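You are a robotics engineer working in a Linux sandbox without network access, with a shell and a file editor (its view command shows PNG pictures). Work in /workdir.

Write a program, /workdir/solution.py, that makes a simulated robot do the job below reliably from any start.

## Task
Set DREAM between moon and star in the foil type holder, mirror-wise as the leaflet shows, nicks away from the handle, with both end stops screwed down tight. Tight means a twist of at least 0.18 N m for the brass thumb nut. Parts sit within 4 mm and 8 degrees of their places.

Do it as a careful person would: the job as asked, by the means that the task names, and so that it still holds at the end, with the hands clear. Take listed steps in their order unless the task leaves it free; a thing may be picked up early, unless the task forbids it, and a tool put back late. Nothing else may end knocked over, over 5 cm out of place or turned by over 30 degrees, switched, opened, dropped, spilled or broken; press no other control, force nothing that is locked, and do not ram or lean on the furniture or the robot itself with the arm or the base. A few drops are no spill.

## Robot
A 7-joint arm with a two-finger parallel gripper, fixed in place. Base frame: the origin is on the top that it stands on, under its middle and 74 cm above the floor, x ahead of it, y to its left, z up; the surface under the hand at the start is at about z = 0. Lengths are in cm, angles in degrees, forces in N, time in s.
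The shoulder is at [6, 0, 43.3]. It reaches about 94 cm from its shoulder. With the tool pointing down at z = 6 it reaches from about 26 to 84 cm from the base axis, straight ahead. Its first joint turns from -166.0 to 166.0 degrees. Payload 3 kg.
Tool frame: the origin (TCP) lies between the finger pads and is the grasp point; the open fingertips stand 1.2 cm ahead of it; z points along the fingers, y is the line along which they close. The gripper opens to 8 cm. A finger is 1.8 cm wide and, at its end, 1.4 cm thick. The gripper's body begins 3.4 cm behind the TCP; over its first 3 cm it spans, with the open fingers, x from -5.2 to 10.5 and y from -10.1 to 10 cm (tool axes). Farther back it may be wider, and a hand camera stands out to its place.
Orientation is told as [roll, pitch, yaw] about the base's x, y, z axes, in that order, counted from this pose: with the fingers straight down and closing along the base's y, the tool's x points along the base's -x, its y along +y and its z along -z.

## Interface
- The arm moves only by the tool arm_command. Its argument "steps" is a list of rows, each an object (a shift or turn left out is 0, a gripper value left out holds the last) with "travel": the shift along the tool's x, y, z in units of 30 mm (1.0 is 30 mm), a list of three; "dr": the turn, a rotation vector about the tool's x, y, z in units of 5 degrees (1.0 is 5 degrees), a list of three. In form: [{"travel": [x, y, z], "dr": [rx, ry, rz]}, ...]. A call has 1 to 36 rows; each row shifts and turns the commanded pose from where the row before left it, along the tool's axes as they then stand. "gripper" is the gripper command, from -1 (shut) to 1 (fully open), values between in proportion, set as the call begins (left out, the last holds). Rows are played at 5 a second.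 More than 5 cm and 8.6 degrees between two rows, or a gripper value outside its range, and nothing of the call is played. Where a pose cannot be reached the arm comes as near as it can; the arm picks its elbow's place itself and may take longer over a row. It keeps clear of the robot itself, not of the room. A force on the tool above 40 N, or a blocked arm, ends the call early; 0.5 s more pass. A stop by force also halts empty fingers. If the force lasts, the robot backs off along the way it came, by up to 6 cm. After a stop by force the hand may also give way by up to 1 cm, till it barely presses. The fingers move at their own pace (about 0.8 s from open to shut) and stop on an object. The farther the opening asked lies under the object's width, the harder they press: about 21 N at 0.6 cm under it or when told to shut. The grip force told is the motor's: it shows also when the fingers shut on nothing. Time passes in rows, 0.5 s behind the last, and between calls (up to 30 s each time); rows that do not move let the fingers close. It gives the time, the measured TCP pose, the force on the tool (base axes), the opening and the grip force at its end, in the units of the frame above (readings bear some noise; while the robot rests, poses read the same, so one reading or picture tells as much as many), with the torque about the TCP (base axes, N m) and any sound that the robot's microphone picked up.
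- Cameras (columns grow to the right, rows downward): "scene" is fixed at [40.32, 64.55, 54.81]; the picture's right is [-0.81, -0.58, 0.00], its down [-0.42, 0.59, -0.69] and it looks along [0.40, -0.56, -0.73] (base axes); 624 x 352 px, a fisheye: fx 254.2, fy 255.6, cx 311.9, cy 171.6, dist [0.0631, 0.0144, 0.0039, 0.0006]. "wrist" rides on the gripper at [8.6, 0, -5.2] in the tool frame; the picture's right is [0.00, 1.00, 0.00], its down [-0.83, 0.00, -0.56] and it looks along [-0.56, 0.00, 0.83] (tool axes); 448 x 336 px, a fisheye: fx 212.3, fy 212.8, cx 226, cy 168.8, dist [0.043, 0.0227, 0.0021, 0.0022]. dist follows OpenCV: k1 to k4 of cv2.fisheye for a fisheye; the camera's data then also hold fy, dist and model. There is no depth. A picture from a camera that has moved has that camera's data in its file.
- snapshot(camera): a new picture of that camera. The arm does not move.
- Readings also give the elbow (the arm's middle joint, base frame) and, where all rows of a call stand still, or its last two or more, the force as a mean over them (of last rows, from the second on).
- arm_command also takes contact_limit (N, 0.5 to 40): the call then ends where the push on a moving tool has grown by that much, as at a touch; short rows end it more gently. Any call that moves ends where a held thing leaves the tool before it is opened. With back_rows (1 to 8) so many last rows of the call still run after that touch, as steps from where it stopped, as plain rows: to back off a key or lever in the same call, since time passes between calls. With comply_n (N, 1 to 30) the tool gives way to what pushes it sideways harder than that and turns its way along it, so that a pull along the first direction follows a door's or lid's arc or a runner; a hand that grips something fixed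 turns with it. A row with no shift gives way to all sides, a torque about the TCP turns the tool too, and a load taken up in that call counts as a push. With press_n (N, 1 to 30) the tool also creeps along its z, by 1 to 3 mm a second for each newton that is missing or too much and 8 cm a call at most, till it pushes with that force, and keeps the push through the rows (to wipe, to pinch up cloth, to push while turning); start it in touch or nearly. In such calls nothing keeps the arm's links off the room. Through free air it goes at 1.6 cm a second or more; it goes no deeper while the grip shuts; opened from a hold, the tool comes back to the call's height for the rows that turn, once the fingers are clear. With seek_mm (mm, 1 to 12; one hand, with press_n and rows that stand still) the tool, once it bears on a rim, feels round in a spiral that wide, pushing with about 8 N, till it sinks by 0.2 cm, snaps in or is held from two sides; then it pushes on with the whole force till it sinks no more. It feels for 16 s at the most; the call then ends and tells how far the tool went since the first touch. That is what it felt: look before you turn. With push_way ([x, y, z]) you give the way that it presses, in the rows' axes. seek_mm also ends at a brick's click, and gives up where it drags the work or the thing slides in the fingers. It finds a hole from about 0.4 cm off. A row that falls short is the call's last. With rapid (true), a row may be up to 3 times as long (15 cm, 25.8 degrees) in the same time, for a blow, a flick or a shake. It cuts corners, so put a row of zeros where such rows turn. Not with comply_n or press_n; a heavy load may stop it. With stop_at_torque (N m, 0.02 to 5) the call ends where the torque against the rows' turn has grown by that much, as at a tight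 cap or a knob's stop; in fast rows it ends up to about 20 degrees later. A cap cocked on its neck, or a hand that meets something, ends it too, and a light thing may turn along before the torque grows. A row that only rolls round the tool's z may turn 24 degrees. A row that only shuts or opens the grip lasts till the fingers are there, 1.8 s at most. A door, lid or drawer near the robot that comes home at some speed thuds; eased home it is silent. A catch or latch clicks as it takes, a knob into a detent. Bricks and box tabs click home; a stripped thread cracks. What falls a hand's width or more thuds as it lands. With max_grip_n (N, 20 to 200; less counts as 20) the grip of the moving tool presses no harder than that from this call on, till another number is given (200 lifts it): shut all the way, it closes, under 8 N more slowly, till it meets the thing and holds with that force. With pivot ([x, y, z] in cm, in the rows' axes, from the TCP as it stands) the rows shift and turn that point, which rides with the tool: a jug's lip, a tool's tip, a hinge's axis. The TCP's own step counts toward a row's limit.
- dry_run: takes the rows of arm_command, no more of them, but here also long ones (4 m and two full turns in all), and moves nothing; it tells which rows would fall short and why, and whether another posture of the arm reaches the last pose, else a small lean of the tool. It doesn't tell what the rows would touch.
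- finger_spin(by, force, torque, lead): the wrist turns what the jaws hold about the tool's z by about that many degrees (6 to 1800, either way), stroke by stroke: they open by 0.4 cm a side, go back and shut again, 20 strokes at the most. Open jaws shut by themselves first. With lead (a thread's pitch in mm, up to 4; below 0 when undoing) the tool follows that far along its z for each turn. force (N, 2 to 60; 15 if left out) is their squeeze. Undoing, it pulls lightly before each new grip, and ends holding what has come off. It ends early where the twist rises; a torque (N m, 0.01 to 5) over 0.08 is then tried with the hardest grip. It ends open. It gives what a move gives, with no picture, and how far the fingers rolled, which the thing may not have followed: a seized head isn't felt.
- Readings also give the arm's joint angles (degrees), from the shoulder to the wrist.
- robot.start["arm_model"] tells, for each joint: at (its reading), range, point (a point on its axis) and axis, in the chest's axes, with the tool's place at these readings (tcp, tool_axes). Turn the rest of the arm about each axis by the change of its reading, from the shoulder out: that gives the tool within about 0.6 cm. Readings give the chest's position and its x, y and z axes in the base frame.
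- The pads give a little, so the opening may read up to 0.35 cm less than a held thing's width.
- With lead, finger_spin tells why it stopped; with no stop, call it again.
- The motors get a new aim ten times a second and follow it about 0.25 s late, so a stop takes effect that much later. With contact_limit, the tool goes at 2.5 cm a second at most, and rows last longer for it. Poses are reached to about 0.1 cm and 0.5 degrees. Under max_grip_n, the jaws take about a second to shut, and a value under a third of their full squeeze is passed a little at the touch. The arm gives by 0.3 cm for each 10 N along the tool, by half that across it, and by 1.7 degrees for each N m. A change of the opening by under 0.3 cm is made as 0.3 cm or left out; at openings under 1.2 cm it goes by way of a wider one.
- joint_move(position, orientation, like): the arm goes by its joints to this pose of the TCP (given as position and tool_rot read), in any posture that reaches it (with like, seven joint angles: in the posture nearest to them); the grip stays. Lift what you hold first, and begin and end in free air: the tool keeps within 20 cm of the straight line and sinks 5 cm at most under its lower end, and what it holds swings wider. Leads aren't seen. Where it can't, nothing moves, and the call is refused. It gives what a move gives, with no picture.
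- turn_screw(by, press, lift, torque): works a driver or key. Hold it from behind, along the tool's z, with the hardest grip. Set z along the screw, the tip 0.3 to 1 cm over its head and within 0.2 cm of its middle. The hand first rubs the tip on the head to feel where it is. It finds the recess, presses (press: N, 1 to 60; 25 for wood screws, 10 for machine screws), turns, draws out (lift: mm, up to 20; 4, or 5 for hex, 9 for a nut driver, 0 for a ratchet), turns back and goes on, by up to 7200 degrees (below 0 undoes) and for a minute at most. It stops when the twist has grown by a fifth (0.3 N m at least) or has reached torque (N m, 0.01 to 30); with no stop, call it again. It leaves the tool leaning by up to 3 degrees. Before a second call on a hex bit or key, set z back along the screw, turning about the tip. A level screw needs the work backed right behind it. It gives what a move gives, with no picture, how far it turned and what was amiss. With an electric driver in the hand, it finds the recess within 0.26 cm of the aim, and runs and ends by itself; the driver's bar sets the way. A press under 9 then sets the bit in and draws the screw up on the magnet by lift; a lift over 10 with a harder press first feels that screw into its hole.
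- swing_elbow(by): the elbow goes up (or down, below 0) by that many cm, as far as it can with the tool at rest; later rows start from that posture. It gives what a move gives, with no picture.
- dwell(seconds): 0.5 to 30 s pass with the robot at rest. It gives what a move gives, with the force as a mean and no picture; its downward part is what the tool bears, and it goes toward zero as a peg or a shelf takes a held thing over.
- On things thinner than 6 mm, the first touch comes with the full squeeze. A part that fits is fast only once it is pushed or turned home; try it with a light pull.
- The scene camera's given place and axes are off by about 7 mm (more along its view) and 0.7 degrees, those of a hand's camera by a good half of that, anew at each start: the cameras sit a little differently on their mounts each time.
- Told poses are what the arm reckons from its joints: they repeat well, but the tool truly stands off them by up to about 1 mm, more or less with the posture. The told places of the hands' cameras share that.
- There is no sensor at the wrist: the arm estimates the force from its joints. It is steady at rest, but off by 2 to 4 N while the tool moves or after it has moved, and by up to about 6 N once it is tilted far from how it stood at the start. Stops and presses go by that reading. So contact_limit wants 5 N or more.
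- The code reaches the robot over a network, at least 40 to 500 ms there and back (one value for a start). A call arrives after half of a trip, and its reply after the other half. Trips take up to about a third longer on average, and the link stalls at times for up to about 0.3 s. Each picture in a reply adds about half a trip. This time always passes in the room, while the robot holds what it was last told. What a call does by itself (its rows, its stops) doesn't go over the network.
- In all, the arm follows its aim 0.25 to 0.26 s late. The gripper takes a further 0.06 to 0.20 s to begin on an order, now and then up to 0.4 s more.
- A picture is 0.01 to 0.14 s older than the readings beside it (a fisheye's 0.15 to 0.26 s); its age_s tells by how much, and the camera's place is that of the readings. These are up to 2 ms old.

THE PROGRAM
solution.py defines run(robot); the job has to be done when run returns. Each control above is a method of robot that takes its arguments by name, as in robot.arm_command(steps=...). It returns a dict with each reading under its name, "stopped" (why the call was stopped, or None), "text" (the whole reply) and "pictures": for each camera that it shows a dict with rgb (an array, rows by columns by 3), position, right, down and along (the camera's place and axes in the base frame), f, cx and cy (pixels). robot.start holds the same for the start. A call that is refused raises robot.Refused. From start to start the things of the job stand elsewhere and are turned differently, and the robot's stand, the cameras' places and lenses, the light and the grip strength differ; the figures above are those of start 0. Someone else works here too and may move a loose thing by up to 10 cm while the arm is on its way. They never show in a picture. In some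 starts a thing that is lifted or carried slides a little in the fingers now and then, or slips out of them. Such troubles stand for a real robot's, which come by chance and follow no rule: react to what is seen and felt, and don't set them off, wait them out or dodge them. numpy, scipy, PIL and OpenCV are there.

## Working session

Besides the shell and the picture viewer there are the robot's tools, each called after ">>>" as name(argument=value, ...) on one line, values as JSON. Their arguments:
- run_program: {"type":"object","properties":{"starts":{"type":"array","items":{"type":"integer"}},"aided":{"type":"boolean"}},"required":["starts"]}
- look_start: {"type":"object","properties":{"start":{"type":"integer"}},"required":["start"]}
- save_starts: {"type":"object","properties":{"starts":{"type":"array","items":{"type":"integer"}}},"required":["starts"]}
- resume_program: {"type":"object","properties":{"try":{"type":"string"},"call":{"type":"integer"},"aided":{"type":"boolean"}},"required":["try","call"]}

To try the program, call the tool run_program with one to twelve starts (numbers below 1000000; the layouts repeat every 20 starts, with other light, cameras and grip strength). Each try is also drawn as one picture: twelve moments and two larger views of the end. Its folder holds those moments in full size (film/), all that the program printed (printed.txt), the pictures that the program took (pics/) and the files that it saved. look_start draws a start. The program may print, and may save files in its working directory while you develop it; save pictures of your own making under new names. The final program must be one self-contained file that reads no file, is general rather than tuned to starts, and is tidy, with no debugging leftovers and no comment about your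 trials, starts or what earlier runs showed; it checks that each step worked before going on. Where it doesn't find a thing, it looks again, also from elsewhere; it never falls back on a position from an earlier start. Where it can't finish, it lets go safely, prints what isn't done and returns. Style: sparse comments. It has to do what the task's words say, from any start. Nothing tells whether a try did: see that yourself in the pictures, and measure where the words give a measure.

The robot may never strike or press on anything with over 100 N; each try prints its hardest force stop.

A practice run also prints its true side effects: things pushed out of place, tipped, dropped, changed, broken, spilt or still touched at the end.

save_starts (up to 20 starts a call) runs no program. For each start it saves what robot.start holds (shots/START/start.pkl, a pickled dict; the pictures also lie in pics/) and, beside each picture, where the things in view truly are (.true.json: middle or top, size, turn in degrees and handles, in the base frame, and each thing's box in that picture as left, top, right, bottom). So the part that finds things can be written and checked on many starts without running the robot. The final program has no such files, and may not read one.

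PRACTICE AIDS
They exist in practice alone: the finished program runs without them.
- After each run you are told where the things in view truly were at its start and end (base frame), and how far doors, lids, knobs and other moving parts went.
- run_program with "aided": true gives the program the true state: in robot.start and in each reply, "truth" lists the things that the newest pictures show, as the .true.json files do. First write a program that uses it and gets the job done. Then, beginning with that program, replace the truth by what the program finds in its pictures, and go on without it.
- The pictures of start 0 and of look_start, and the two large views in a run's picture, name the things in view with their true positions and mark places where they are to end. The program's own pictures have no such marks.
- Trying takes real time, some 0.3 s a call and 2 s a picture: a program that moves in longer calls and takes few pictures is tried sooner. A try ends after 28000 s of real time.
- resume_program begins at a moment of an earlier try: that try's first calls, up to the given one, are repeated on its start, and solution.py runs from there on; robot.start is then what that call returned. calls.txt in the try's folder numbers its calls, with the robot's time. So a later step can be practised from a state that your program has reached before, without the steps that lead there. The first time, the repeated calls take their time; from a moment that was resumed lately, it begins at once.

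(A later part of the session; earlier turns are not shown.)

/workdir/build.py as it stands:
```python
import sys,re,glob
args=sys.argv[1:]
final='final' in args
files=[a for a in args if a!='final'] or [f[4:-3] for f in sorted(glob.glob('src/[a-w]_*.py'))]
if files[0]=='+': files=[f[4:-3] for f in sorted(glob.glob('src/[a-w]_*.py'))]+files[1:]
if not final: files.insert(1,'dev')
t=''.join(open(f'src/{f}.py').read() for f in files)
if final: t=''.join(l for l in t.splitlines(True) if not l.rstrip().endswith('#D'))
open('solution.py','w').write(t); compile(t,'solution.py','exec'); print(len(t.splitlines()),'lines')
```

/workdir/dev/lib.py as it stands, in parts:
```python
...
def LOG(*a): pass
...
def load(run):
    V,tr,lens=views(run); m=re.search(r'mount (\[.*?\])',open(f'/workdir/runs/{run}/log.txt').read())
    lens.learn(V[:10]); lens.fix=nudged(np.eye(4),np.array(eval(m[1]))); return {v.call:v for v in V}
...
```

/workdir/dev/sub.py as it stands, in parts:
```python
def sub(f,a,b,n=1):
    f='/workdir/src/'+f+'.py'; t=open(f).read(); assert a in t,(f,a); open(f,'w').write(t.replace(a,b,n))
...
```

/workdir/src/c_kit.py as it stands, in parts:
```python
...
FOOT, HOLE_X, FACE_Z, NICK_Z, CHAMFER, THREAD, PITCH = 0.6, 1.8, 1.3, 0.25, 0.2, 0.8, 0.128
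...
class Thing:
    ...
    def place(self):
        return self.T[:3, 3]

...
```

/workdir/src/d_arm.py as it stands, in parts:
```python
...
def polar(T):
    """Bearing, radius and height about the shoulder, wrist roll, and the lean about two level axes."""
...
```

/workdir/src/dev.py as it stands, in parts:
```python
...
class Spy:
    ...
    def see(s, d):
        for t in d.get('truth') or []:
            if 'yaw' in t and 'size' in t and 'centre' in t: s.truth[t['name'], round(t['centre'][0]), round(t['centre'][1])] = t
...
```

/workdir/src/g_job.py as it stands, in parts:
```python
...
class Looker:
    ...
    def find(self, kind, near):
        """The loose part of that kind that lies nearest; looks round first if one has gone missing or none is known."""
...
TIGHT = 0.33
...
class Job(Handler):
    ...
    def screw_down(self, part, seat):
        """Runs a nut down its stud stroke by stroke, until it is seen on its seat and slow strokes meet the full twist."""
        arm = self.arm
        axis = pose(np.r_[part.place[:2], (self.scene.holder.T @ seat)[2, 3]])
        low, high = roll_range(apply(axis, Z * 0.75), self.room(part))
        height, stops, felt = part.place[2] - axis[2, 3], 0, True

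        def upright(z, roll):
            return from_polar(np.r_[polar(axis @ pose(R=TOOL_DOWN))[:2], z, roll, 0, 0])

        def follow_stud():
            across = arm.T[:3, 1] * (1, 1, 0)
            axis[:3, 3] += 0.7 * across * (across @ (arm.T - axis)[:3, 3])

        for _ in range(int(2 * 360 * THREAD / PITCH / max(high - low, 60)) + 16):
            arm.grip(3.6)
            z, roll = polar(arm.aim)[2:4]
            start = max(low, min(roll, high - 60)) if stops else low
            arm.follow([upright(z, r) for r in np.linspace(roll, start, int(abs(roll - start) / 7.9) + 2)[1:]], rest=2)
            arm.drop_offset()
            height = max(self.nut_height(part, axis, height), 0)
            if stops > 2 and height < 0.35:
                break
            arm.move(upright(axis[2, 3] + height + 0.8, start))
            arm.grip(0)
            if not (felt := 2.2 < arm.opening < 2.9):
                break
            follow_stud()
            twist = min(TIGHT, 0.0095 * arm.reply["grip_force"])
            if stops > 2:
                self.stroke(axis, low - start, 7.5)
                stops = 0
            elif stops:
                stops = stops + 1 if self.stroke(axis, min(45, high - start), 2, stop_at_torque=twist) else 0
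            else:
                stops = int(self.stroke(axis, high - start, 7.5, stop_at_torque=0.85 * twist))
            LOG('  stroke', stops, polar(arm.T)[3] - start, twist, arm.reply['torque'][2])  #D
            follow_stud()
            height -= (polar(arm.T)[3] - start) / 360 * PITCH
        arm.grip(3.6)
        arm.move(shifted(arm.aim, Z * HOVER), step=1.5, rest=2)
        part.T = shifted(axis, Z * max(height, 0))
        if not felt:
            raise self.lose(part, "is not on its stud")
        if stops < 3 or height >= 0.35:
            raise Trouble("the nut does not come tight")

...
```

```bash
cd /workdir && cat src/e_scene.py; cat src/dev.py
```

```text
# ---------------------------------------------------------------- finding things

CELL = 0.5
GRID = lattice(85, 57, CELL) + (20, 27, 0)


def step_at(values, level, width):
    return np.clip((values - level) / width, -1, 1)


def mosaic(views, height, layer, solids=()):
    """The mean of a layer of the views over the bench at that height, and where it was seen."""
    P = (GRID + np.multiply.outer(height, Z)).reshape(-1, 3)
    total, weight = 0.0, np.zeros(len(P))
    for view in views:
        d = view.eye - P
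        far = norm(d, axis=1)
        w = np.clip(d[:, 2] / far - 0.52, 0, 0.2) / far ** 2
        w[w > 0] *= view.sees(P[w > 0], solids, 0.4)
        image = np.atleast_3d(layer(view)).astype(np.float32)
        values = np.zeros((len(P), image.shape[2]))
        values[w > 0] = sample(image, view.project(P[w > 0]))
        total, weight = total + values * w[:, None], weight + w
    mean = (total / (weight[:, None] + 3e-6)).reshape(*GRID.shape[:2], -1)
    return np.float32(mean.transpose(2, 0, 1)), weight.reshape(GRID.shape[:2]) > 2e-5


def best_places(layers, yaws, count):
    """Poses at which weighted rectangles agree best with maps of the bench."""
    P = lattice(*[max(np.abs([r[:2] for _, rects in layers for r in rects]).max() * 1.3, 18)] * 2, CELL)
    best, best_yaw = np.full(GRID.shape[:2], -np.inf), np.zeros(GRID.shape[:2])
    for yaw in yaws:
        x, y, _ = (P @ turn(Z * yaw)).transpose(2, 0, 1)
        kernels = [sum(w * ((x > xs[0]) & (x < xs[1]) & (y > ys[0]) & (y < ys[1])) for xs, ys, w in rects)
                   for _, rects in layers]
        score = sum(cv2.filter2D(image, -1, np.float32(kernel), borderType=cv2.BORDER_CONSTANT)
                    for (image, _), kernel in zip(layers, kernels)) / np.abs(kernels).sum()
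        best_yaw[score > best] = yaw
        best = np.maximum(best, score)
    for _ in range(count):
        at = np.unravel_index(best.argmax(), best.shape)
        yield best[at], flat(*GRID[at], best_yaw[at])
        best[norm(GRID - GRID[at], axis=-1) < 18] = -np.inf


def find_boards(views):
    (felt,), _ = mosaic(views, BOARD_TOP, lambda v: step_at(-v.warmth, 0.4, 0.08))
    rects = [((-10.6, 10.6), (-11.1, 11.1), 2.5), ((-12, 12), (-12.5, 12.5), -1.5)]
    for score, T in best_places([(felt, rects)], range(0, 90, 3), 3):
        T, found = max((fit(SHAPES["board"], T @ flat(0, 0, 0, yaw), views, reach=(10, 6, 4, 3)) for yaw in (0, 90)),
                       key=lambda result: result[1])
        LOG('board?', score, found, T)  #D
        if score > 0.3 and found > 0.2:
            yield Thing("board", T, views)


def find_holder(views):
    def layer(v):
        steel = step_at(-np.abs(v.warmth + 0.36), -0.12, 0.05)
        return np.dstack([steel, step_at(v.lens.wood[1] - v.tint[..., 1], 0.2, 0.06)])

    (steel, red), _ = mosaic(views, 1.6, layer)
    layers = [(steel, [((-14.4, 14.4), (-3.2, 3.2), 2), ((-16, 16), (-5.2, 5.2), -1)]),
              (red, [((-1.1, 1.1), (5.2, 10.6), 12), ((-3, 3), (4, 12.5), -2)])]
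    for score, T in best_places(layers, range(0, 360, 4), 1):
        T, found = fit(SHAPES["holder"], T, views, reach=(10, 6, 4, 3))
        LOG('holder?', score, found, T)  #D
        if score > 0.5:
            yield Thing("holder", T, views)


def find_leaflet(views):
    layers = []
    for z in (0.5, 5, 10):
        (paper,), _ = mosaic(views, z, lambda v: step_at(-np.abs(v.warmth + 0.2), -0.14, 0.04))
        y = z * 0.51 - 9.65
        layers.append((paper, [((-21, 21), (y, y + 8), 2), ((-25, 25), (y - 4, y + 8), -1)] if z < 1 else
                       [((-21, 21), (y, y + 2), 1)]))
    for score, T in best_places(layers, range(0, 360, 4), 1):
        T, found = fit(SHAPES["leaflet"], T, views, reach=(16, 14, 12, 10, 8, 6, 4, 3))
        LOG('leaflet?', score, found, T)  #D
        if score > 0.4:
            yield Thing("leaflet", T, views)


def face_guesses(view, centre):
    """Kinds and poses of upright type whose face looks like what the view shows round centre."""
    P = lattice(2.65, 2.65, 0.1) + centre
    patch = sample(view.tone, view.project(P))[..., :2].mean(-1)
    windows = np.lib.stride_tricks.sliding_window_view(patch - patch.mean(), (31, 31)).reshape(-1, 961)
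    spread = windows ** 2 @ FACE_MASKS.T - (windows @ FACE_MASKS.T) ** 2 / FACE_MASKS.sum(1)
    scores = windows @ FACE_PATTERNS.T / np.sqrt(np.maximum(spread, 0) + 0.2)
    spots, taken = P[15:-15, 15:-15].reshape(-1, 3), []
    for i in np.argsort(-scores.max(0)):
        kind, yaw = FACE_LABELS[i]
        if scores[:, i].max() < max(0.55, scores.max() - 0.15) or len(taken) > 5:
            break
        if all(k != kind or abs(wrap(y - yaw)) > 30 for k, y in taken):
            taken.append((kind, yaw))
            yield kind, flat(*(spots[scores[:, i].argmax()] - Z * FACE_Z), yaw)


def side_match(T, P, normal, pattern, views, solids):
    """For one side of a body: its correlation with a pattern, the texture left over, and how well it was seen."""
    P, normal = apply(T, P), T[:3, :3] @ normal
    total, weight = np.zeros(2), 0.0
    for view in views:
        d = view.eye - P.mean(0)
        seen = view.sees(P, solids, 0.05) if unit(d) @ normal > 0.25 else np.zeros(1)
        if seen.mean() > 0.4:
            tones = sample(view.tone, view.project(P[seen]) + lattice(2, 2, 1).reshape(-1, 1, 3)[..., :2])[..., 1]
            tones -= tones.mean(1, keepdims=True)
            likeness = unit(tones) @ unit(pattern[seen] - pattern[seen].mean())
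            w = seen.mean() * (unit(d) @ normal * 20 / norm(d)) ** 2
            total += w * np.array([likeness.max(), (tones.std(1) * np.sqrt(1 - np.maximum(likeness, 0) ** 2)).min()])
            weight += w
    return (*(total / (weight + 1e-6)), min(weight / 0.25, 1))


def face_match(kind, T, views, solids=()):
    P = lattice(FACES[kind][0] / 2 - 0.1, 1.12, 0.1).reshape(-1, 3) + Z * FACE_Z
    return side_match(T, P, Z, face_picture(kind, P), views, solids)


def type_match(kind, T, views, solids):
    """Above 0 where glyph, nick and bare sides show as they should."""
    likeness, _, seen = face_match(kind, T, views, solids)
    merit = 1.5 * seen * (likeness - 0.55)
    for normal, side in ((-Y, X), (Y, X), (X, Y), (-X, Y), (-Z, X)):
        P = (lattice(0.75, 0.75, 0.09).reshape(-1, 3) + Z) @ [side, np.cross(normal, side), normal]
        P = P * SHAPES[kind].solids[0].half
        nicked = normal[1] < 0
        likeness, texture, seen = side_match(T, P, normal, nicked * -np.exp(-((P[:, 2] - NICK_Z) / 0.14) ** 2), views, solids)
        merit += seen * (0.3 * nicked * (likeness - 0.4) - np.clip(1.5 * (texture - 0.07), 0, 0.4))
    return merit


def outline_match(shape, T, views, solids):
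    """How well the body covers what stands out from the ground round it, from 0 to 1."""
    body = [s.moved(T) for s in shape.solids]
    half = norm(shape.skin, axis=1).max() + 0.8
    both = either = 0.0
    for view in views:
        d = T[:3, 3] - view.eye
        side = unit(np.cross(d, X + 0.3 * Y))
        P = T[:3, 3] + lattice(half, half, half / 16).reshape(-1, 3) @ [side, unit(np.cross(d, side)), d]
        ends = view.eye + 1.6 * (P - view.eye)
        inside, near = (np.any([s.hides(view.eye, ends, grow) for s in body], 0) for grow in (0, 0.9))
        counts = near & view.sees(P)
        for s in solids:
            counts &= ~s.hides(view.eye, ends if norm(s.half) < 5 else P, 0.15)
        odd, inside = sample(view.odd, view.project(P[counts])), inside[counts]
        both += np.maximum(odd, 0) @ inside / (d @ d)
        either += (np.abs(odd) @ inside + np.maximum(odd, 0) @ ~inside + 5) / (d @ d)
    return both / either


class Scene:
    def __init__(self):
        self.lens = Lens()
        self.things = []

    def all(self, *kinds):
        return [t for t in self.things if t.kind in kinds]

    @property
    def holder(self):
        return next(iter(self.all("holder")), None)

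    @property
    def parts(self):
        return [t for t in self.things if t.kind not in ("holder", "board", "leaflet")]

    @property
    def seated(self):
        return [t for t in self.things if t.seat is not None]

    def solids(self, *without, near=None):
        solids = [s for t in self.things if t not in without for s in t.solids]
        return solids if near is None else [s for s in solids if s.distance(near) < 9]

    def ground(self, P):
        """Height of the bench, board or holder under the points."""
        height = np.zeros(np.shape(P)[:-1])
        for t in self.all("board", "holder"):
            for s in [s.moved(t.T) for s in t.shape.plain[:2]]:
                over = (np.abs(s.local(P)[..., :2]) < s.half[:2]).all(-1)
                height = np.maximum(height, over * round(s.T[2, 3] + s.half[2], 1))
        return height

    def mark_odd(self, view):
        """Marks each pixel from -1 (bare bench, felt or holder) over 0 (can't tell) to 1 (something lies there)."""
        rows, columns = view.tone.shape[:2]
        uv = np.dstack(np.meshgrid(np.arange(0.5, columns, 2), np.arange(0.5, rows, 2))).reshape(-1, 2)
        rays, eye = view.rays(uv), view.eye
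        ends, top = (eye + rays * (eye[2] - z) / np.maximum(-rays[:, 2:], 0.1) for z in (0, BOARD_TOP))

        def spread(mask):
            return np.kron(mask.reshape(rows // 2, -1), np.ones((2, 2), bool))

        def covered(kind, grow):
            hits = [s.hides(eye, ends, grow) for t in self.all(kind) for s in t.solids if s.half.min() > -grow]
            return spread(np.any(hits + [np.zeros(len(ends), bool)], 0))

        warmth, light = view.warmth, view.tint[..., 2]
        open_ = spread(view.sees(ends, grow=0.3) & (rays[:, 2] < -0.2)) & ~covered("leaflet", 0.8)
        wood = open_ & (np.abs(warmth) < 0.08)
        light = light - (np.median(light[wood]) if wood.sum() > 500 else np.percentile(light, 90))
        odd = np.maximum(step_at(warmth, 0.15, 0.08), np.minimum(step_at(-light, 0.35, 0.15), step_at(-warmth, 0.08, 0.08)))
        odd = np.maximum(odd, np.minimum(step_at(-light, 0.55, 0.2), 0))
        for board in self.all("board"):
            outside = spread((np.abs(board.solids[0].local(top)) - board.solids[0].half)[:, :2].max(1) + 0.88)
            flank, felt = spread(board.solids[0].hides(eye, ends, 0.01 * norm(eye - board.place))), outside < -0.3
            odd[flank] = np.minimum(odd[flank], 0)
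            odd[outside < 0.3] = np.maximum(step_at(warmth, 0.18, 0.08), 0)[outside < 0.3]
            if (felt & open_).sum() > 100:
                level = min(np.percentile(warmth[felt & open_], 35), -0.45)
                odd[felt] = step_at(warmth, (level - 0.33) / 2, 0.07)[felt]
        rim, steel = covered("holder", 0.3), covered("holder", -0.2)
        odd[rim] = np.maximum(step_at(warmth, 0.18, 0.08), 0)[rim]
        odd[steel] = np.maximum(step_at(warmth, -0.14, 0.08), np.minimum(step_at(-light, 0.7, 0.25), 0))[steel]
        odd[rim & (view.tint[..., 1] < view.lens.wood[1] - 0.15)] = 0
        view.odd = np.float32(odd * open_)

    def take_in(self, views):
        """Brings what is known of the things in line with fresh views."""
        if self.lens.wood is None:
            self.lens.learn(views)
            adjust(self.lens, [*find_boards(views), *find_holder(views)], (9, 7, 5, 4))
        for kind, find, count in (("board", find_boards, 2), ("holder", find_holder, 1), ("leaflet", find_leaflet, 1)):
            lost = [t for t in self.all(kind) if not self.still_there(t, views)]
            if lost or len(self.all(kind)) < count:
                for new in find(views):
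                    kept = [t for t in self.all(kind) if t not in lost]
                    if lost and all(norm(t.place - new.place) > 15 for t in kept):
                        old = min(lost, key=lambda t: norm(t.place - new.place))
                        lost.remove(old)
                        old.views = new.views
                        self.put(old, new.T)
                    elif len(kept + lost) < count and all(norm(t.place - new.place) > 15 for t in kept):
                        self.things.append(new)
        if not self.parts:
            adjust(self.lens, self.all("board", "holder"), (5, 4, 3, 2))
        for view in views:
            self.mark_odd(view)
        self.find_spots(views)

    def put(self, thing, T):
        thing.T = T
        if thing is self.holder:
            for part in self.seated:
                part.T = T @ part.seat

    def still_there(self, thing, views):
        P = apply(thing.T, thing.shape.skin[::7])
        views = [v for v in views if v.sees(P).mean() > 0.6 and norm(v.eye - thing.place) < 50]
        if len(views) < (4 if thing.kind == "leaflet" else 1):
            return True
        T, found = fit(thing.shape, thing.T, views, reach=(4, 2), solids=self.solids(thing))
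        return found > 0.3 and apart(T, thing.T)[0] < 0.5

    def find_spots(self, views):
        """Drops the parts that are gone, and adds what stands out from the ground as a part of unknown kind."""
        ground = self.ground(GRID)
        (odd, warm), seen = mosaic(views, ground + 1, lambda v: np.dstack([v.odd, (v.odd > 0) * step_at(v.warmth, -0.22, 0.1)]),
                                   [s for part in self.seated if part.kind != "stop" for s in part.solids])
        odd, warm = (cv2.blur(image, (3, 3)) for image in (odd, warm))
        for part in self.parts:
            near = norm(GRID - part.place * (1, 1, 0), axis=-1) < 0.8
            if part.seat is None and near.any() and seen[near].all() and odd[near].max() < -0.3:
                self.things.remove(part)
        score = odd - 2 * np.maximum(cv2.blur(odd, (25, 25)), 0)
        kit = [s.distance(GRID) for t in self.all("board", "holder") for s in t.solids[:1]]
        score[np.min(kit + [np.full(score.shape, 99)], 0) > 24] = -1
        for leaflet in self.all("leaflet"):
            score[apply(inv(leaflet.T), GRID)[..., 1] > 6] = -1
        for part in self.parts:
            score[np.min([s.distance(GRID + Z * s.T[2, 3]) for s in part.solids], 0) < 0.9] = -1
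        while score.max() > 0.2:
            at = np.unravel_index(score.argmax(), score.shape)
            kind, radius = ("brass", 1.7) if warm[at] > -0.1 else ("black", 4.2)
            mass, centre = np.maximum(score, 0) * ((warm > -0.1) == (kind == "brass")), GRID[at]
            for _ in range(3):
                near = norm(GRID - centre, axis=-1) < radius
                centre = mass[near] @ GRID[near] / mass[near].sum()
            if mass[near].sum() > (1.5 if kind == "brass" else 8):
                self.things.append(Thing(kind, pose(centre + Z * (self.ground(centre) + 1.2)), views))
                score[(norm(GRID - centre, axis=-1) < radius + 0.6) & ((warm <= -0.1) | (kind == "brass"))] = -1
            score[norm(GRID - GRID[at], axis=-1) < 1.1] = -1

    def guesses(self, part, views):
        """Kinds and rough poses that a part might have."""
        around = part.place + lattice(1, 1, 1).reshape(-1, 3)
        cells = lattice(6, 6, 0.25)[:, :, None] + part.place * (1, 1, 0) + np.arange(0, 9, 0.25)[:, None] * Z
        odd = np.mean([sample(cv2.blur(v.odd, (5, 5)), v.project(cells)) for v in views], 0)
        for ground in np.unique(self.ground(around)):
            dark = part.kind in ("black", "stop")
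            if not dark:
                upper = max(views, key=lambda v: unit(v.eye - part.place)[2] ** 2 / norm(v.eye - part.place))
                yield from face_guesses(upper, np.r_[part.place[:2], ground + 1 + FACE_Z])
            for kind in ["stop"] if dark else ["nut", "brass"]:
                shifts = lattice(*[1.8 if dark else 1] * 2, 0.25).reshape(-1, 1, 3)
                for rest in RESTS[kind]:
                    span = 90 if kind == "brass" else 1 if kind == "nut" and rest[0] != 90 else 360
                    options = []
                    for yaw in range(0, span, 15):
                        T = resting(kind, *part.place[:2], turn(Z * yaw) @ turn(rest), ground)
                        at = np.rint((apply(T, SHAPES[kind].skin[::3]) + shifts - cells[0, 0, 0]) * 4).astype(int)
                        x, y, z = np.clip(at, 0, np.array(odd.shape) - 1).transpose(2, 0, 1)
                        inside = odd[y, x, z].mean(1) - 0.03 * norm(shifts[:, 0], axis=1)
                        options.append((inside.max(), shifted(T, shifts[inside.argmax(), 0])))
                    for _, T in sorted(options, key=lambda o: -o[0])[:8 if dark else 16]:
                        yield kind, T

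    def rate(self, kind, T, views, solids, slack=FLAT):
        """Fits a guess to the views; gives its merit, kind and pose."""
        T, found = fit(SHAPES[kind], T, views, slack, (6, 4, 3, 2), solids)
        merit = found + outline_match(SHAPES[kind], T, views, solids)
        if kind in FACES:
            merit += type_match(kind, T, views, solids)
        return merit, kind, T

    def near_views(self, part, solids, count=3):
        P = apply(part.T, part.shape.skin[::4])
        P = P[P[:, 2] > part.place[2]]
        shares = {v: v.sees(P, solids, 0).mean() for v in part.views if v.odd is not None}
        views = sorted((v for v in shares if shares[v] > 0.5), key=lambda v: norm(v.eye - part.place) / shares[v])
        return views[:count]

    def identify(self, part):
        """Works out a part's kind and pose from its views; gives whether that is sure."""
        solids = self.solids(part, *self.all("black"), near=part.place)
        views = self.near_views(part, solids)
        if not views:
            return False
        rated = sorted((self.rate(kind, T, views, solids) for kind, T in self.guesses(part, views)), key=lambda r: -r[0])
        _, kind, T = rated[0]
        if kind == "brass":
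            known = [t.kind for t in self.things if t is not part]
            ground = T[2, 3] - 1.15
            rated = [r for r in rated if r[1] != "brass"]
            rated += [self.rate(k, resting(k, *T[:2, 3], T[:3, :3] @ R, ground), views, solids)
                      for k in LINE if k not in known for R in CUBE_TURNS]
            rated.sort(key=lambda r: -r[0])
        tilted = max((self.rate(k, T, views, solids, LOOSE) for _, k, T in rated[:4]), key=lambda r: r[0])
        leans = tilted[0] > rated[0][0] + 0.08
        merit, kind, T = tilted if leans else rated[0]

        def differs(k, U):
            return k != kind or (angle(U[:3, 2], T[:3, 2]) if k == "nut" else apart(U, T)[1]) > 30

        rival = max([m for m, k, U in rated if differs(k, U)], default=0)
        LOG('  id', part.place, kind, merit, rival, leans, T, [round(norm(v.eye - part.place)) for v in views])  #D
        part.guess = merit, kind, T, LOOSE if leans else FLAT  #D
        part.rival = rival  #D
        close = [v.eye - part.place for v in views if norm(v.eye - part.place) < 27]
        spread = max([angle(a, b) for a in close for b in close], default=-1)
        tilt = angle(T[:3, 2], Z)
        if merit < 0.85 and part.looks:
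            self.things.remove(part)
        elif (merit > 1.25 and merit > rival + 0.1 and spread >= (0 if tilt < 3 else 35) and (tilt < 135 or len(close) > 2)
              or merit > 1.05 and part.looks > 3 and kind != "brass"):
            part.kind, part.T, part.views, part.slack = kind, T, views, LOOSE if leans else FLAT
            return True
        return False

    def confirm(self, part, views, slack):
        """Refines a part's pose in fresh views; False if it is not there."""
        solids = self.solids(part, near=part.place)
        T, _ = fit(part.shape, part.T, views, slack, (10, 7), solids)
        merit, _, T = max((self.rate(part.kind, U, views, solids, slack) for U in (part.T, T)), key=lambda r: r[0])
        LOG('  confirm', part.kind, merit, offset(T, part.T))  #D
        dark_on_steel = part.kind == "stop" and self.holder.solids[0].distance(part.place) < 3.5
        there = merit > (0.55 if dark_on_steel else 1.0)
        if there:
            part.T = T
        return there




import time as _time, pickle as _pickle
_LOGF = None
_CALLS = [0]
def LOG(*a):
    global _LOGF
    if _LOGF is None: _LOGF = open('log.txt', 'w', buffering=1)
    def f(v):
        if isinstance(v, np.ndarray):
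            if v.shape == (4, 4): return f'<{f(v[:3, 3])} yaw {heading(v[:3, 0]):.1f} up {f(v[:3, 2])}>'
            return str(np.round(v, 2).tolist()).replace(' ', '')
        if isinstance(v, (float, np.floating)): return f'{v:.2f}'
        return str(v)
    print(f'{_CALLS[0]}|{_time.process_time():.0f}', *[f(v) for v in a if not (v is None or (isinstance(v, (str, dict)) and not v))], file=_LOGF)
def EXTRA(r):
    known = ('stopped', 'text', 'time_s', 'position', 'tool_rot', 'contact_force', 'torque', 'gripper_width', 'grip_force', 'joint angles', 'elbow', "joints allow a turn about the tool's z of", 'chest position', 'chest axes', 'truth', 'pictures', 'mean force')
    return {k: v for k, v in r.items() if k not in known}
class Spy:
    def __init__(s, r):
        s._r = r; s.start = r.start; s.Refused = r.Refused; s.last = r.start; s.truth = {}; s.f = open('shots.pkl', 'wb'); s.see(r.start)
    def see(s, d):
        for t in d.get('truth') or []:
            if 'yaw' in t and 'size' in t and 'centre' in t: s.truth[t['name'], round(t['centre'][0]), round(t['centre'][1])] = t
    def __getattr__(s, n):
        def call(**k):
            _CALLS[0] += 1
            d = getattr(s._r, n)(**k)
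            s.see(d)
            if 'position' in d: s.last = d
            if n == 'snapshot':
                c = dict(list(d['pictures'].values())[0]); c['rgb'] = cv2.imencode('.png', c['rgb'])[1]
                _pickle.dump(dict(call=_CALLS[0], pic=c, truth=d.get('truth'), tag=s.__dict__.get('tag'), **{k: s.last[k] for k in ('position', 'tool_rot', 'gripper_width', 'joint angles', 'time_s')}), s.f); s.f.flush()
            return d
        return call
```

```bash
cd /workdir && for r in 103 104 115 116 117 118 119; do echo "== $r"; grep "  stroke" runs/020_start$r/log.txt | awk '{printf "%s:%d/%.0f/%.2f ", $1,$3,$4,$6} END {print "twist", $5}' | sed 's/|//g' | cut -c1-900; done
```

```text
== 103
20664:0/260/-0.05 21265:0/260/-0.06 21865:0/260/-0.01 22465:0/260/-0.06 23066:0/260/-0.10 23666:0/260/-0.07 24266:0/260/-0.05 24867:1/186/-0.26 25467:2/0/-0.18 26067:3/1/-0.20 30171:0/260/-0.05 30772:0/260/0.00 31372:0/260/0.10 31972:0/260/-0.01 32573:0/260/0.06 33173:0/260/0.17 33773:0/260/0.00 34373:0/260/-0.19 34974:1/91/-0.03 35574:2/1/-0.03 36174:3/1/-0.10 twist 0.28
== 104
20853:0/260/0.02 21454:1/201/0.03 22054:0/45/-0.13 22654:0/260/0.18 23254:0/260/-0.01 23855:1/60/0.18 24455:0/45/0.10 25055:1/6/0.21 25656:0/45/0.13 26256:1/32/0.08 26856:0/45/0.10 27457:0/260/0.08 28057:0/260/0.07 28657:0/260/0.12 29258:1/130/0.07 29858:2/3/0.22 30458:3/8/-0.03 34562:0/260/0.05 35162:1/97/0.07 35762:0/45/0.20 36363:0/260/0.10 36963:0/260/0.21 37563:1/123/0.00 38164:0/45/0.01 38764:0/260/0.09 39364:1/82/0.17 39964:2/11/0.21 40565:0/45/0.18 41165:0/260/0.18 41765:0/260/0.13 42366:1/165/-0.09 42966:2/0/-0.07 43566:3/1/0.01 twist 0.23
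== 115
23359:0/150/0.05 23959:0/150/0.08 24560:0/150/0.22 25160:0/150/0.27 25760:0/150/0.27 26361:0/150/0.00 26961:0/150/0.21 27561:0/150/0.26 28161:0/150/0.18 28762:0/150/0.03 29362:0/150/0.22 29962:0/150/0.07 30563:0/150/0.09 31163:1/104/0.02 31763:2/17/0.11 32364:3/23/0.24 38070:0/260/0.00 38671:1/27/0.17 39271:0/45/0.07 39871:0/260/0.16 40472:0/260/0.00 41072:0/260/0.06 41672:0/260/0.11 42273:0/260/0.11 42873:0/260/0.03 43473:0/260/0.14 44074:1/31/-0.08 44674:2/1/-0.08 45274:3/4/0.07 twist 0.33
== 116
19672:0/80/0.16 20273:0/80/0.30 20873:1/15/0.23 21473:0/45/0.18 22073:1/36/0.26 22674:2/10/0.31 23274:0/45/0.43 23874:1/29/0.30 24475:0/45/0.29 25075:1/14/0.33 25675:0/45/0.24 26275:0/80/0.03 26876:1/17/0.15 27476:2/42/0.36 28076:0/45/0.10 28677:0/80/0.17 29277:0/80/0.35 29877:0/80/0.16 30478:0/80/0.21 31078:0/80/0.12 31678:1/52/0.28 32278:0/45/0.30 32879:0/80/0.09 33479:1/15/0.16 34079:0/45/0.23 34680:0/80/0.06 35280:0/80/0.13 35880:0/80/0.30 36480:0/80/0.16 37081:1/9/0.15 37681:0/45/0.25 38281:0/80/0.20 38882:0/80/0.24 39482:0/80/0.05 40082:0/80/0.36 40683:0/80/0.08 41283:0/80/0.23 41883:1/53/0.00 42483:2/6/-0.01 43084:3/8/0.12 49891:0/261/0.17 50492:1/26/0.26 51092:0/45/0.23 51692:0/260/0.20 52293:0/260/0.23 52893:0/260/0.14 53493:0/260/0.37 54093:0/260/0.13 54694:0/260/0.24 55294:1/11/0.37 55894:0/45/0.26 56495:1/8/0.23 57095:0/45/0.21 57695:1/172/0.15 58296:2/11/0.26 58896:3/1/0.11 
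== 117
16246:0/260/-0.08 16847:1/110/-0.02 17447:0/45/-0.12 18047:0/260/0.15 18647:0/260/-0.02 19248:0/260/0.03 19848:0/260/0.03 20448:0/260/0.03 21049:1/34/0.05 21649:0/45/0.04 22249:0/260/-0.12 22850:1/110/0.11 23450:0/45/0.07 24050:1/2/-0.20 24651:2/24/-0.01 25251:3/0/0.05 29354:0/260/-0.03 29955:1/44/-0.09 30555:0/45/-0.16 31155:0/260/-0.11 31756:0/260/-0.05 32356:0/260/-0.15 32956:0/260/-0.13 33557:1/121/-0.15 34157:0/45/-0.12 34757:0/260/-0.13 35357:0/260/-0.12 35958:1/100/-0.28 36558:2/1/-0.26 37158:3/0/-0.38 twist 0.33
== 118
17772:0/260/0.18 18373:1/33/0.19 18973:0/45/0.28 19573:1/123/0.17 20174:2/26/0.37 20774:0/45/0.34 21374:0/260/0.35 21975:1/241/0.22 22575:0/45/0.01 23175:0/260/0.24 23775:1/15/0.20 24376:0/45/0.25 24976:1/18/0.31 25576:0/45/0.25 26177:1/158/0.33 26777:0/45/0.22 27377:1/31/0.35 27978:0/45/0.28 28578:1/95/0.25 29178:0/45/0.32 29779:1/196/0.37 30379:0/45/0.34 30979:1/49/0.23 31579:2/3/0.04 32180:3/3/-0.02 37886:1/31/0.41 38487:0/45/0.09 39087:1/74/0.29 39687:0/45/0.23 40288:1/252/0.52 40888:2/16/0.46 41488:0/45/0.25 42088:0/260/0.17 42689:0/260/0.12 43289:1/100/0.32 43889:0/45/0.14 44490:0/260/0.05 45090:1/9/0.25 45690:2/15/0.39 46291:0/45/0.27 46891:0/260/0.25 47491:1/19/0.16 48092:0/45/0.14 48692:1/132/0.36 49292:0/45/0.44 49892:1/181/0.14 50493:2/1/0.06 51093:3/0/-0.06 twist 0.20
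== 119
22658:0/260/0.02 23259:0/260/0.05 23859:0/260/0.02 24459:0/260/-0.01 25059:0/260/0.02 25660:0/260/0.00 26260:0/260/0.06 26860:0/260/0.03 27461:1/100/-0.23 28061:2/3/-0.17 28661:3/4/0.00 32765:0/260/0.00 33366:0/260/0.12 33966:0/260/0.00 34566:0/260/-0.01 35167:0/260/-0.09 35767:0/260/0.05 36367:0/260/0.02 36968:1/215/-0.18 37568:2/22/-0.05 38168:3/34/0.04 twist 0.33
```

```bash
cd /workdir && grep -oh "'[a-z ]*': " runs/01[89]_*/log.txt runs/020_*/log.txt | sort | uniq -c | sort -rn | head -12; grep -oh "'\(sound\|heard\)[a-z ]*': .\{0,70\}" runs/01[89]_*/log.txt runs/020_*/log.txt | sed 's/[0-9.]\+/N/g' | sort | uniq -c | sort -rn | head; ls runs/020_start118; cat runs/020_start118/printed.txt | head -5; grep -n "THREAD\|PITCH" src/c_kit.py; cat dev/sub.py
```

```text
   2771 'gripper': 
calls.txt
film
film.png
log.txt
pics
printed.txt
shots.pkl
solution.py
36:FOOT, HOLE_X, FACE_Z, NICK_Z, CHAMFER, THREAD, PITCH = 0.6, 1.8, 1.3, 0.25, 0.2, 0.8, 0.128
def sub(f,a,b,n=1):
    f='/workdir/src/'+f+'.py'; t=open(f).read(); assert a in t,(f,a); open(f,'w').write(t.replace(a,b,n))
import re
def body(f,name,new):
    f='/workdir/src/'+f+'.py'; t=open(f).read()
    m=re.search(r'    def %s\(.*?(?=\n    def |\n    @|\n    # ----|\n\n\n)'%name,t,re.S); assert m,name
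    open(f,'w').write(t[:m.start()]+new.rstrip('\n')+('\n' if t[m.end():m.end()+3]!='\n\n\n' else '')+t[m.end():])
```

```bash
cd /workdir && N=46 W=190 dev/lg 020_start119 577 690 '  id \|  thing\|?\|  dry \|  mv [0-9]* .* w [0-9.]*$\|holder\|confirm'
```

```text
578|88 take R <[-7.66,25.96,2.2] yaw -3.8> close [1.0,0.0,0.0] lean -20 [0.0,0.41,1.13] 3.40
579|88   mv 1 [-7.58,27.15,7.76] [-0.11,0.06,-0.01] [0.2, -20.0, -94.2] F [-0.44,-0.1,0.35] w 3.39 {'gripper': -0.15000000000000002}
581|88   mv 2 [-7.71,26.25,3.3] [-0.12,0.03,-0.08] [0.2, -20.0, -94.2] F [-1.9,0.9,1.2] w 3.39 {'contact_limit': 9}
582|88   mv 2 [-7.71,26.25,3.3] [-0.12,0.04,-0.07] [0.2, -20.0, -94.2] F [-1.72,0.75,1.17] w 2.02 {'gripper': -1.0}
582|88   grip 2.02 37.20
583|89   hold 0.83 [0.18,0.01,0.07,-0.11,12.28,0.15]
584|89   mv 4 [-7.65,27.03,7.74] [-0.15,0.06,-0.01] [0.2, -19.9, -94.2] F [-1.2,-0.5,-0.2] w 0.00 stopped in row 4: the held thing left the tool; the commanded pose is 
584|89 TROUBLE the R did not come up
586|89   mv 1 [-7.8,27.09,7.73] [0.0,-0.01,-0.04] [0.1, -20.0, -94.2] F [-1.59,-0.55,0.02] w 3.58 {'gripper': -0.09999999999999998}
601|95 take R <[-8.2,27.1,2.2] yaw -4.7> close [1.0,0.0,0.0] lean -10 [0.0,0.13,0.74] 3.40
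602|95   mv 1 [-8.15,27.63,7.42] [-0.01,0.02,-0.03] [0.0, -10.1, -94.8] F [0.12,-0.29,-0.12] w 3.30 {'gripper': -0.15000000000000002}
604|96   mv 2 [-8.2,27.17,2.92] [-0.02,-0.02,-0.04] [0.0, -10.2, -95.8] F [-0.9,-0.6,1.7] w 3.30 {'contact_limit': 9}
605|96   mv 2 [-8.2,27.17,2.92] [-0.01,-0.03,-0.06] [0.0, -10.2, -95.8] F [-0.73,-0.73,2.02] w 2.02 {'gripper': -1.0}
605|96   grip 2.02 37.40
606|96   hold 0.42 [-0.02,0.03,0.08,0.03,0.88,0.08]
609|97   mv 25 [43.21,9.54,6.2] [-1.97,4.04,0.42] [-0.5, -10.1, -173.0] F [-0.5,0.2,0.7] w 0.00 stopped in row 22: the held thing left the tool; the commanded pose is ASTRAY
609|97 TROUBLE the arm stopped on its way (stopped in row 22: the held thing left the tool)
611|97   mv 1 [41.24,13.58,6.62] [0.0,-0.02,-0.01] [-0.5, -10.1, -173.0] F [-0.84,0.34,0.39] w 3.58 {'gripper': -0.09999999999999998}
635|114 take R <[38.38,18.61,1.0] yaw -59.5> close [-0.0,-1.0,-0.0] lean 0 [0.0,0.0,1.2] 3.90
636|114   mv 1 [38.38,18.61,6.7] [-0.0,-0.09,-0.03] [-0.1, -0.1, 120.3] F [-0.74,-0.14,0.3] w 3.90 {'gripper': -0.025000000000000022}
642|114   mv 2 [38.31,18.62,2.04] [-0.04,-0.02,0.02] [0.0, -0.1, 120.8] F [-0.1,0.8,1.9] w 3.90 {'contact_limit': 9}
643|114   mv 2 [38.31,18.62,2.04] [-0.01,-0.03,0.02] [-0.1, -0.1, 120.8] F [-0.18,0.53,1.8] w 2.50 {'gripper': -1.0}
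643|114   grip 2.50 36.90
644|115   hold 0.80 [-0.1,0.03,-0.01,-0.09,1.07,-0.17]
647|115   mv 10 [32.31,31.26,8.4] [1.91,-2.89,-0.15] [0.1, -0.2, 159.5] F [-0.6,0.0,0.2] w 0.00 stopped in row 6: the held thing left the tool; the commanded pose is  ASTRAY
647|115 TROUBLE the arm stopped on its way (stopped in row 6: the held thing left the tool)
649|115   mv 1 [34.22,28.37,8.25] [0.0,0.0,-0.01] [0.1, -0.2, 159.4] F [-0.75,0.11,0.02] w 3.58 {'gripper': -0.09999999999999998}
673|127 take R <[32.67,25.71,1.0] yaw -61.4 up [-0.29,0.96,0.0]> close [-0.0,-1.0,-0.0] lean 0 [1.45,0.0,0.0] 3.90
674|127   mv 1 [32.67,25.71,6.95] [0.06,0.04,-0.02] [-0.1, 0.0, 106.7] F [-1.64,-0.15,0.56] w 3.90 {'gripper': -0.025000000000000022}
676|127   mv 2 [32.63,25.73,2.45] [-0.01,0.03,-0.09] [-0.1, 0.0, 105.7] F [-0.6,0.7,0.3] w 3.90 {'contact_limit': 9}
677|127   mv 2 [32.63,25.73,2.45] [-0.02,0.03,-0.08] [-0.1, 0.0, 105.7] F [-0.31,0.65,0.45] w 2.50 {'gripper': -1.0}
677|127   grip 2.50 37.20
678|128   hold 0.87 [0.09,-0.0,-0.03,-0.02,-2.54,-0.09]
681|128 set down <[42.72,9.54,1.04] yaw 0.0 up [0.17,0.98,0.0]>
682|129   hold 0.90 [-0.13,0.01,0.09,0.13,1.94,-0.06]
684|129   mv 5 [42.72,9.57,2.53] [0.03,-0.05,0.02] [-0.1, 0.1, 80.1] F [0.0,-0.5,0.6] w 2.50 {'contact_limit': 7}
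685|129   mv 1 [42.72,9.57,2.53] [-0.0,-0.04,-0.02] [-0.1, 0.1, 80.1] F [-0.11,-0.45,0.85] w 3.87 {'gripper': -0.025000000000000022}
689|130 take R <[42.72,9.44,1.0] yaw -104.6 up [0.17,0.99,0.0]> close [-0.0,-1.0,-0.0] lean 48 [0.97,0.0,1.08] 3.90
690|130   mv 1 [43.22,12.3,6.08] [-0.0,-0.02,0.02] [-0.3, 47.9, 79.7] F [-2.35,-0.42,0.21] w 3.87 {'gripper': -0.025000000000000022}
```

```bash
cd /workdir && for d in runs/01[5-9]_* runs/020_*; do [ -f $d/log.txt ] && awk -v d=${d#runs/} '/ take /{k=$3; n++; l=$0; sub(/.*lean /,"",l); split(l,a," "); lean=a[1]} /left the tool/&&/ mv /{printf "%s %s(lean %s,take %d); ", d,k,lean,n}' $d/log.txt; done; echo
```

```text
015_start107 stop(lean -10,take 2); 015_start107 E(lean 10,take 13); 018_start103 stop(lean 0,take 2); 018_start106 stop(lean 0,take 1); 018_start106 moon(lean 48,take 15); 018_start107 stop(lean 0,take 1); 018_start114 stop(lean 0,take 2); 018_start114 nut(lean -27,take 6); 018_start114 A(lean 0,take 13); 018_start114 A(lean 48,take 14); 018_start114 A(lean 48,take 15); 018_start114 E(lean 0,take 20); 019_start103 nut(lean 0,take 9); 019_start113 stop(lean 0,take 2); 019_start113 D(lean 0,take 19); 020_start103 M(lean 0,take 13); 020_start119 R(lean -20,take 12); 020_start119 R(lean -10,take 13); 020_start119 R(lean 0,take 14); 
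```

```bash
cd /workdir && cat dev/lib.py; sed -n 28,119p src/c_kit.py
```

```text
import sys,glob,pickle; sys.path.insert(0,'/workdir/dev')
from vis import sheet, shots
import cv2, numpy as np
np.set_printoptions(precision=2,suppress=True,linewidth=200)
for f in sorted(glob.glob('/workdir/src/[a-w]_*.py')): exec(compile(open(f).read(),f,'exec'))
def LOG(*a): pass
def tool_of(s): return pose(s['position'], Rotation.from_euler('xyz', s['tool_rot'], degrees=True).as_matrix() @ TOOL_DOWN)
def views(run):
    lens=Lens(); V=[]; truth={}
    for s in shots(run):
        v=View(s['pic'],tool_of(s),s['gripper_width'],lens); v.tag=s['tag']; v.truth=s['truth']; v.call=s['call']; v.opening=s['gripper_width']; V.append(v)
        for t in s['truth'] or []:
            if 'yaw' in t and 'size' in t and 'centre' in t:
                k=[k for k in truth if k[0]==t['name'] and norm(np.array(truth[k]['centre'])-t['centre'])<1.5]
                truth[k[0] if k else (t['name'],len(truth))]=t
    return V,list(truth.values()),lens
def crop(v,p,half,items=(),zoom=None,gain=1,size=360):
    c=np.round(v.project(np.array(p,float))).astype(int); zoom=size/(2*half)
    M=np.array([[zoom,0,(half-c[0])*zoom],[0,zoom,(half-c[1])*zoom]])
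    im=cv2.warpAffine(v.rgb[...,::-1],M,(size,size),flags=cv2.INTER_CUBIC)
    if gain!=1: im=(255*(im/255.)**(1/gain)).astype(np.uint8)
    im=np.ascontiguousarray(im)
    for it in items:
        P,D,_=it[0].edges(it[1],v.eye)
        for q in v.project(P)@M[:,:2].T+M[:,2]: cv2.circle(im,tuple(int(x) for x in np.round(np.clip(q,-1e4,1e4)*8)),8,it[2] if len(it)>2 else (0,255,0),-1,cv2.LINE_AA,3)
    return im
def label(im,t): cv2.putText(im,str(t),(3,14),0,.5,(255,255,255),1,cv2.LINE_AA); return im
FULL=['006_start3','007_start18','007_start19']+['008_start%d'%n for n in (21,5,29,12,34,36,37)]
FAR=['007_start%d'%n for n in (1,5,9,10,11,12,13,14,16,17)]
def kind_of(n):
    for k,q in (('holder','holder'),('type board','board'),('end stop','stop'),('thumb nut','nut'),('star orn','star'),('moon orn','moon'),('type leaflet','leaflet')):
        if k in n: return q
    if 'brass letter' in n: return n[-1].upper()
def true_pose(t):
    k=kind_of(t['name']); T=flat(*t['centre'][:2],t['foot_top_z'][0]+{'stop':1.3,'holder':0,'board':0,'leaflet':0}.get(k,1),t['yaw'])
    if t['tilt']>20: T[2,3]=t['centre'][2]
    return T@pose((0,-3.88,0)) if k=='holder' else T
import re
def load(run):
    V,tr,lens=views(run); m=re.search(r'mount (\[.*?\])',open(f'/workdir/runs/{run}/log.txt').read())
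    lens.learn(V[:10]); lens.fix=nudged(np.eye(4),np.array(eval(m[1]))); return {v.call:v for v in V}
def show(ims,n=4): cv2.imwrite('/workdir/v/a.png',sheet(ims,n))
def cut(v,P,r=60,size=300):
    u=np.clip(v.project(np.array(P,float)[None])[0].astype(int),0,(447,335)); im=np.pad(v.rgb,((r,r),(r,r),(0,0)))[u[1]:u[1]+2*r,u[0]:u[0]+2*r]
    return cv2.resize((255*(im/255.)**.6).astype(np.uint8),(size,size),interpolation=cv2.INTER_CUBIC)
def strip(ims): cv2.imwrite('/workdir/v/a.png',np.hstack(ims)[...,::-1])
    "K": (2.05, [[(-0.86, -1), (-0.36, -1), (0.39, -0.12), (0.39, -1), (0.86, -1), (0.86, 1), (0.39, 1), (0.39, 0.12),
                  (-0.3, 1), (-0.8, 1), (-0.08, 0)]]),
    "L": (1.6, [[(-0.66, -1), (0.66, -1), (0.66, 1), (0.2, 1), (0.2, -0.62), (-0.66, -0.62)]]),
    "P": (1.85, [[(0.32, -0.36), (0.32, -1), (0.76, -1), (0.76, 1)] + arc(-0.08, 0.32, 0.68, 0.68, 90, 270),
                 [(0.32, 0.62), (0.32, 0.02)] + arc(-0.04, 0.32, 0.28, 0.3, 270, 90)]),
}
LINE = ["star", "M", "A", "E", "R", "D", "moon"]
BOARD_TOP, PLATE_TOP, FLOOR, WALL_TOP, STUD_TOP, STUD_X = 1.2, 1.0, 2.4, 3.1, 3.15, 12.81
FOOT, HOLE_X, FACE_Z, NICK_Z, CHAMFER, THREAD, PITCH = 0.6, 1.8, 1.3, 0.25, 0.2, 0.8, 0.128
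LINE_END = STUD_X - HOLE_X - 3.2

# Parts have their origin in the middle of their body; the holder has its own under the channel, its handle toward +y.
SHAPES = {name: Shape([box((-w / 2, w / 2), (-1.25, 1.25), (-1, 1))], [(o, FACE_Z, 1) for o in outlines])
          for name, (w, outlines) in FACES.items()}
SHAPES["stop"] = Shape([box((-3.18, 3.18), (-1.25, 1.25), (-1.3, FOOT - 1.3)), box((-3.18, -2), (-1.25, 1.25), (FOOT - 1.3, 1.26))],
                       [(hole(HOLE_X, 0.3), FOOT - 1.3, 1), (hole(HOLE_X, 0.3), -1.3, -1)])
SHAPES["nut"] = Shape([drum(0, 0, 1.28, (-0.17, 0.86)), drum(0, 0, 0.75, (-1, -0.17))],
                      [(hole(0, 0.26), 1, 1), (hole(0, 0.26), -1, -1)])
SHAPES["holder"] = Shape(
    [box((-14.43, 14.43), (-3.18, 3.18), (0, PLATE_TOP - CHAMFER)),
     box((-7.75, 7.75), (-2.48, 2.48), (PLATE_TOP, FLOOR - CHAMFER)),
     *[box((-7.75, 7.75), (1.5 * side, 2.48 * side), (FLOOR - CHAMFER, WALL_TOP - CHAMFER)) for side in (-1, 1)],
     *[drum(STUD_X * side, 0, 0.25, (PLATE_TOP, STUD_TOP)) for side in (-1, 1)]], step=0.3,
    plain=[box((-14.2, 14.2), (-2.95, 2.95), (0.5, PLATE_TOP)), box((-7.5, 7.5), (-1.3, 1.3), (2, FLOOR)),
           *[box((-7.5, 7.5), (1.7 * side, 2.28 * side), (2, WALL_TOP)) for side in (-1, 1)],
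           Solid(pose((0, 7.9, 2.1), turn(X * 90)), (1.3, 1.3, 3.1), True), box((-0.45, 0.45), (2.5, 5), (1.6, 2.6))])
SHAPES["board"] = Shape([], [(both_sides([(10.62, 11.12), (10.62, -11.12)]), BOARD_TOP, 1)], step=0.8,
                        plain=[box((-11.5, 11.5), (-12, 12), (0, BOARD_TOP))])
SHAPES["leaflet"] = Shape([], [(both_sides([(21, 5.7), (21, -9.5)]), [26.4, 0, 0, 26.4], 1)], step=2.0, channel=WARMER,
                          plain=[Solid(pose((0, -1.6, 13.0), turn(X * -30)), (21, 0.3, 15.25)), box((-20, 20), (4, 9.7), (0, 22))])
SHAPES["brass"] = Shape([box((-1.15, 1.15), (-1.15, 1.15), (-1.15, 1.15))])
SHAPES["black"] = Shape([drum(0, 0, 3, (-1.3, 1.3))])
CUBE_TURNS = Rotation.create_group("O").as_matrix()
RESTS = {"brass": [(0, 0, 0)], "nut": [(0, 0, 0), (180, 0, 0), (90, 0, 0)],
         "stop": [(0, 0, 0), (90, 0, 0), (-90, 0, 0), (0, -90, 0), (0, 159.3, 0)]}


def resting(kind, x, y, R, ground):
    return pose((x, y, ground - (SHAPES[kind].hull @ R[2]).min()), R)


def face_picture(kind, points):
    """1 where points in the plane of a face lie on its glyph, 0 where they do not."""
    image = np.zeros((160, 160), np.uint8)
    cv2.fillPoly(image, [np.int32(np.array(o) * 640 + 1280) for o in FACES[kind][1]], 255, shift=4)
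    return sample(cv2.GaussianBlur(image / np.float32(255), (0, 0), 2.8), points[..., :2] * 40 + 80)


def lattice(half_x, half_y, step):
    ticks = [np.arange(-int(h / step), int(h / step) + 1) * step for h in (half_x, half_y)]
    return np.dstack(np.meshgrid(*ticks, [0.0]))


def face_patterns():
    """Each glyph at each heading, as weights over a square patch."""
    labels, masks, patterns = [], [], []
    for (kind, (width, _)), yaw in itertools.product(FACES.items(), range(0, 360, 8)):
        P = lattice(1.55, 1.55, 0.1).reshape(-1, 3) @ turn(Z * yaw)
        mask = (np.abs(P[:, :2]) < (width / 2 - 0.08, 1.13)).all(1)
        pattern = face_picture(kind, P)
        labels.append((kind, yaw))
        masks.append(mask)
        patterns.append(unit((pattern - pattern[mask].mean()) * mask))
    return labels, np.float32(masks), np.float32(patterns)


FACE_LABELS, FACE_MASKS, FACE_PATTERNS = face_patterns()


class Thing:
    def __init__(self, kind, T, views=()):
        self.kind, self.T, self.views = kind, T, list(views)
        self.slack = FLAT
        self.seat = None
        self.looks = 0

    @property
    def shape(self):
        return SHAPES[self.kind]

    @property
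    def place(self):
        return self.T[:3, 3]

    @property
    def solids(self):
        return self.solids_at(self.T)

    def solids_at(self, T):
        return [s.moved(T) for s in self.shape.solids]
```

```bash
cd /workdir/dev && cat > e1.py <<'EOF'
from sub import *
sub('c_kit','THREAD, PITCH = 0.6, 1.8, 1.3, 0.25, 0.2, 0.8, 0.128','THREAD, TURNS, PITCH = 0.6, 1.8, 1.3, 0.25, 0.2, 0.8, 6, 0.128')
sub('g_job','height, stops, felt = part.place[2] - axis[2, 3], 0, True','height, to_go = part.place[2] - axis[2, 3], 360 * TURNS\n        stops, felt, tight = 0, True, False')
sub('g_job','range(int(2 * 360 * THREAD / PITCH / max(high - low, 60)) + 16)','range(int(2 * to_go / max(high - low, 60)) + 24)')
sub('g_job','''            if stops > 2 and height < 0.35:
                break
''','''            # The twist reading is noisy: short of the thread's end it takes more stops in a row to be believed.
            if tight := height < 0.35 and stops > (5 if to_go > 0 else 2):
                break
''')
sub('g_job','''            twist = min(TIGHT, 0.0095 * arm.reply["grip_force"])
            if stops > 2:
''','''            # Well past the thread's end the fingers are slipping: ask only for what their grip can give.
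            twist = TIGHT if to_go > -90 else float(np.clip(0.0095 * arm.reply["grip_force"], 0.2, TIGHT))
            if stops > 2 and height >= 0.35:
''')
sub('g_job',"LOG('  stroke', stops, polar(arm.T)[3] - start, twist, arm.reply['torque'][2])","LOG('  stroke', stops, polar(arm.T)[3] - start, twist, arm.reply['torque'][2], to_go)")
sub('g_job','''            height -= (polar(arm.T)[3] - start) / 360 * PITCH
''','''            turned = polar(arm.T)[3] - start
            height, to_go = height - turned / 360 * PITCH, to_go - turned
''')
sub('g_job','if stops < 3 or height >= 0.35:','if not tight:')
sub('dev',"            s.see(d)\n","            s.see(d)\n            for w in ('thud', 'crack', 'click', 'sound', 'heard'):\n                if w in d.get('text', ''): LOG('SOUND', d['text'][max(d['text'].find(w) - 30, 0):][:90].replace('\\n', ' ')); break\n")
EOF
grep -c "to_go" ../src/g_job.py; python3 e1.py && cd .. && python3 build.py
cat > dev/k1.py <<'EOF'
from lib import *
ims=[]
for run in ('020_start104','020_start115','020_start117','020_start118','019_start110','019_start112'):
    V=load(run); L=open(f'/workdir/runs/{run}/log.txt').read().splitlines()
    c=[int(l.split('|')[0]) for l in L if 'SITS star' in l][-1]
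    v=V[max(k for k in V if k<=c)]
    ims.append(v.rgb)
cv2.imwrite('/workdir/v/a.png',np.vstack([np.hstack(ims[:3]),np.hstack(ims[3:])])[...,::-1])
EOF
cd dev && python3 k1.py
```

```text
0
2107 lines
```

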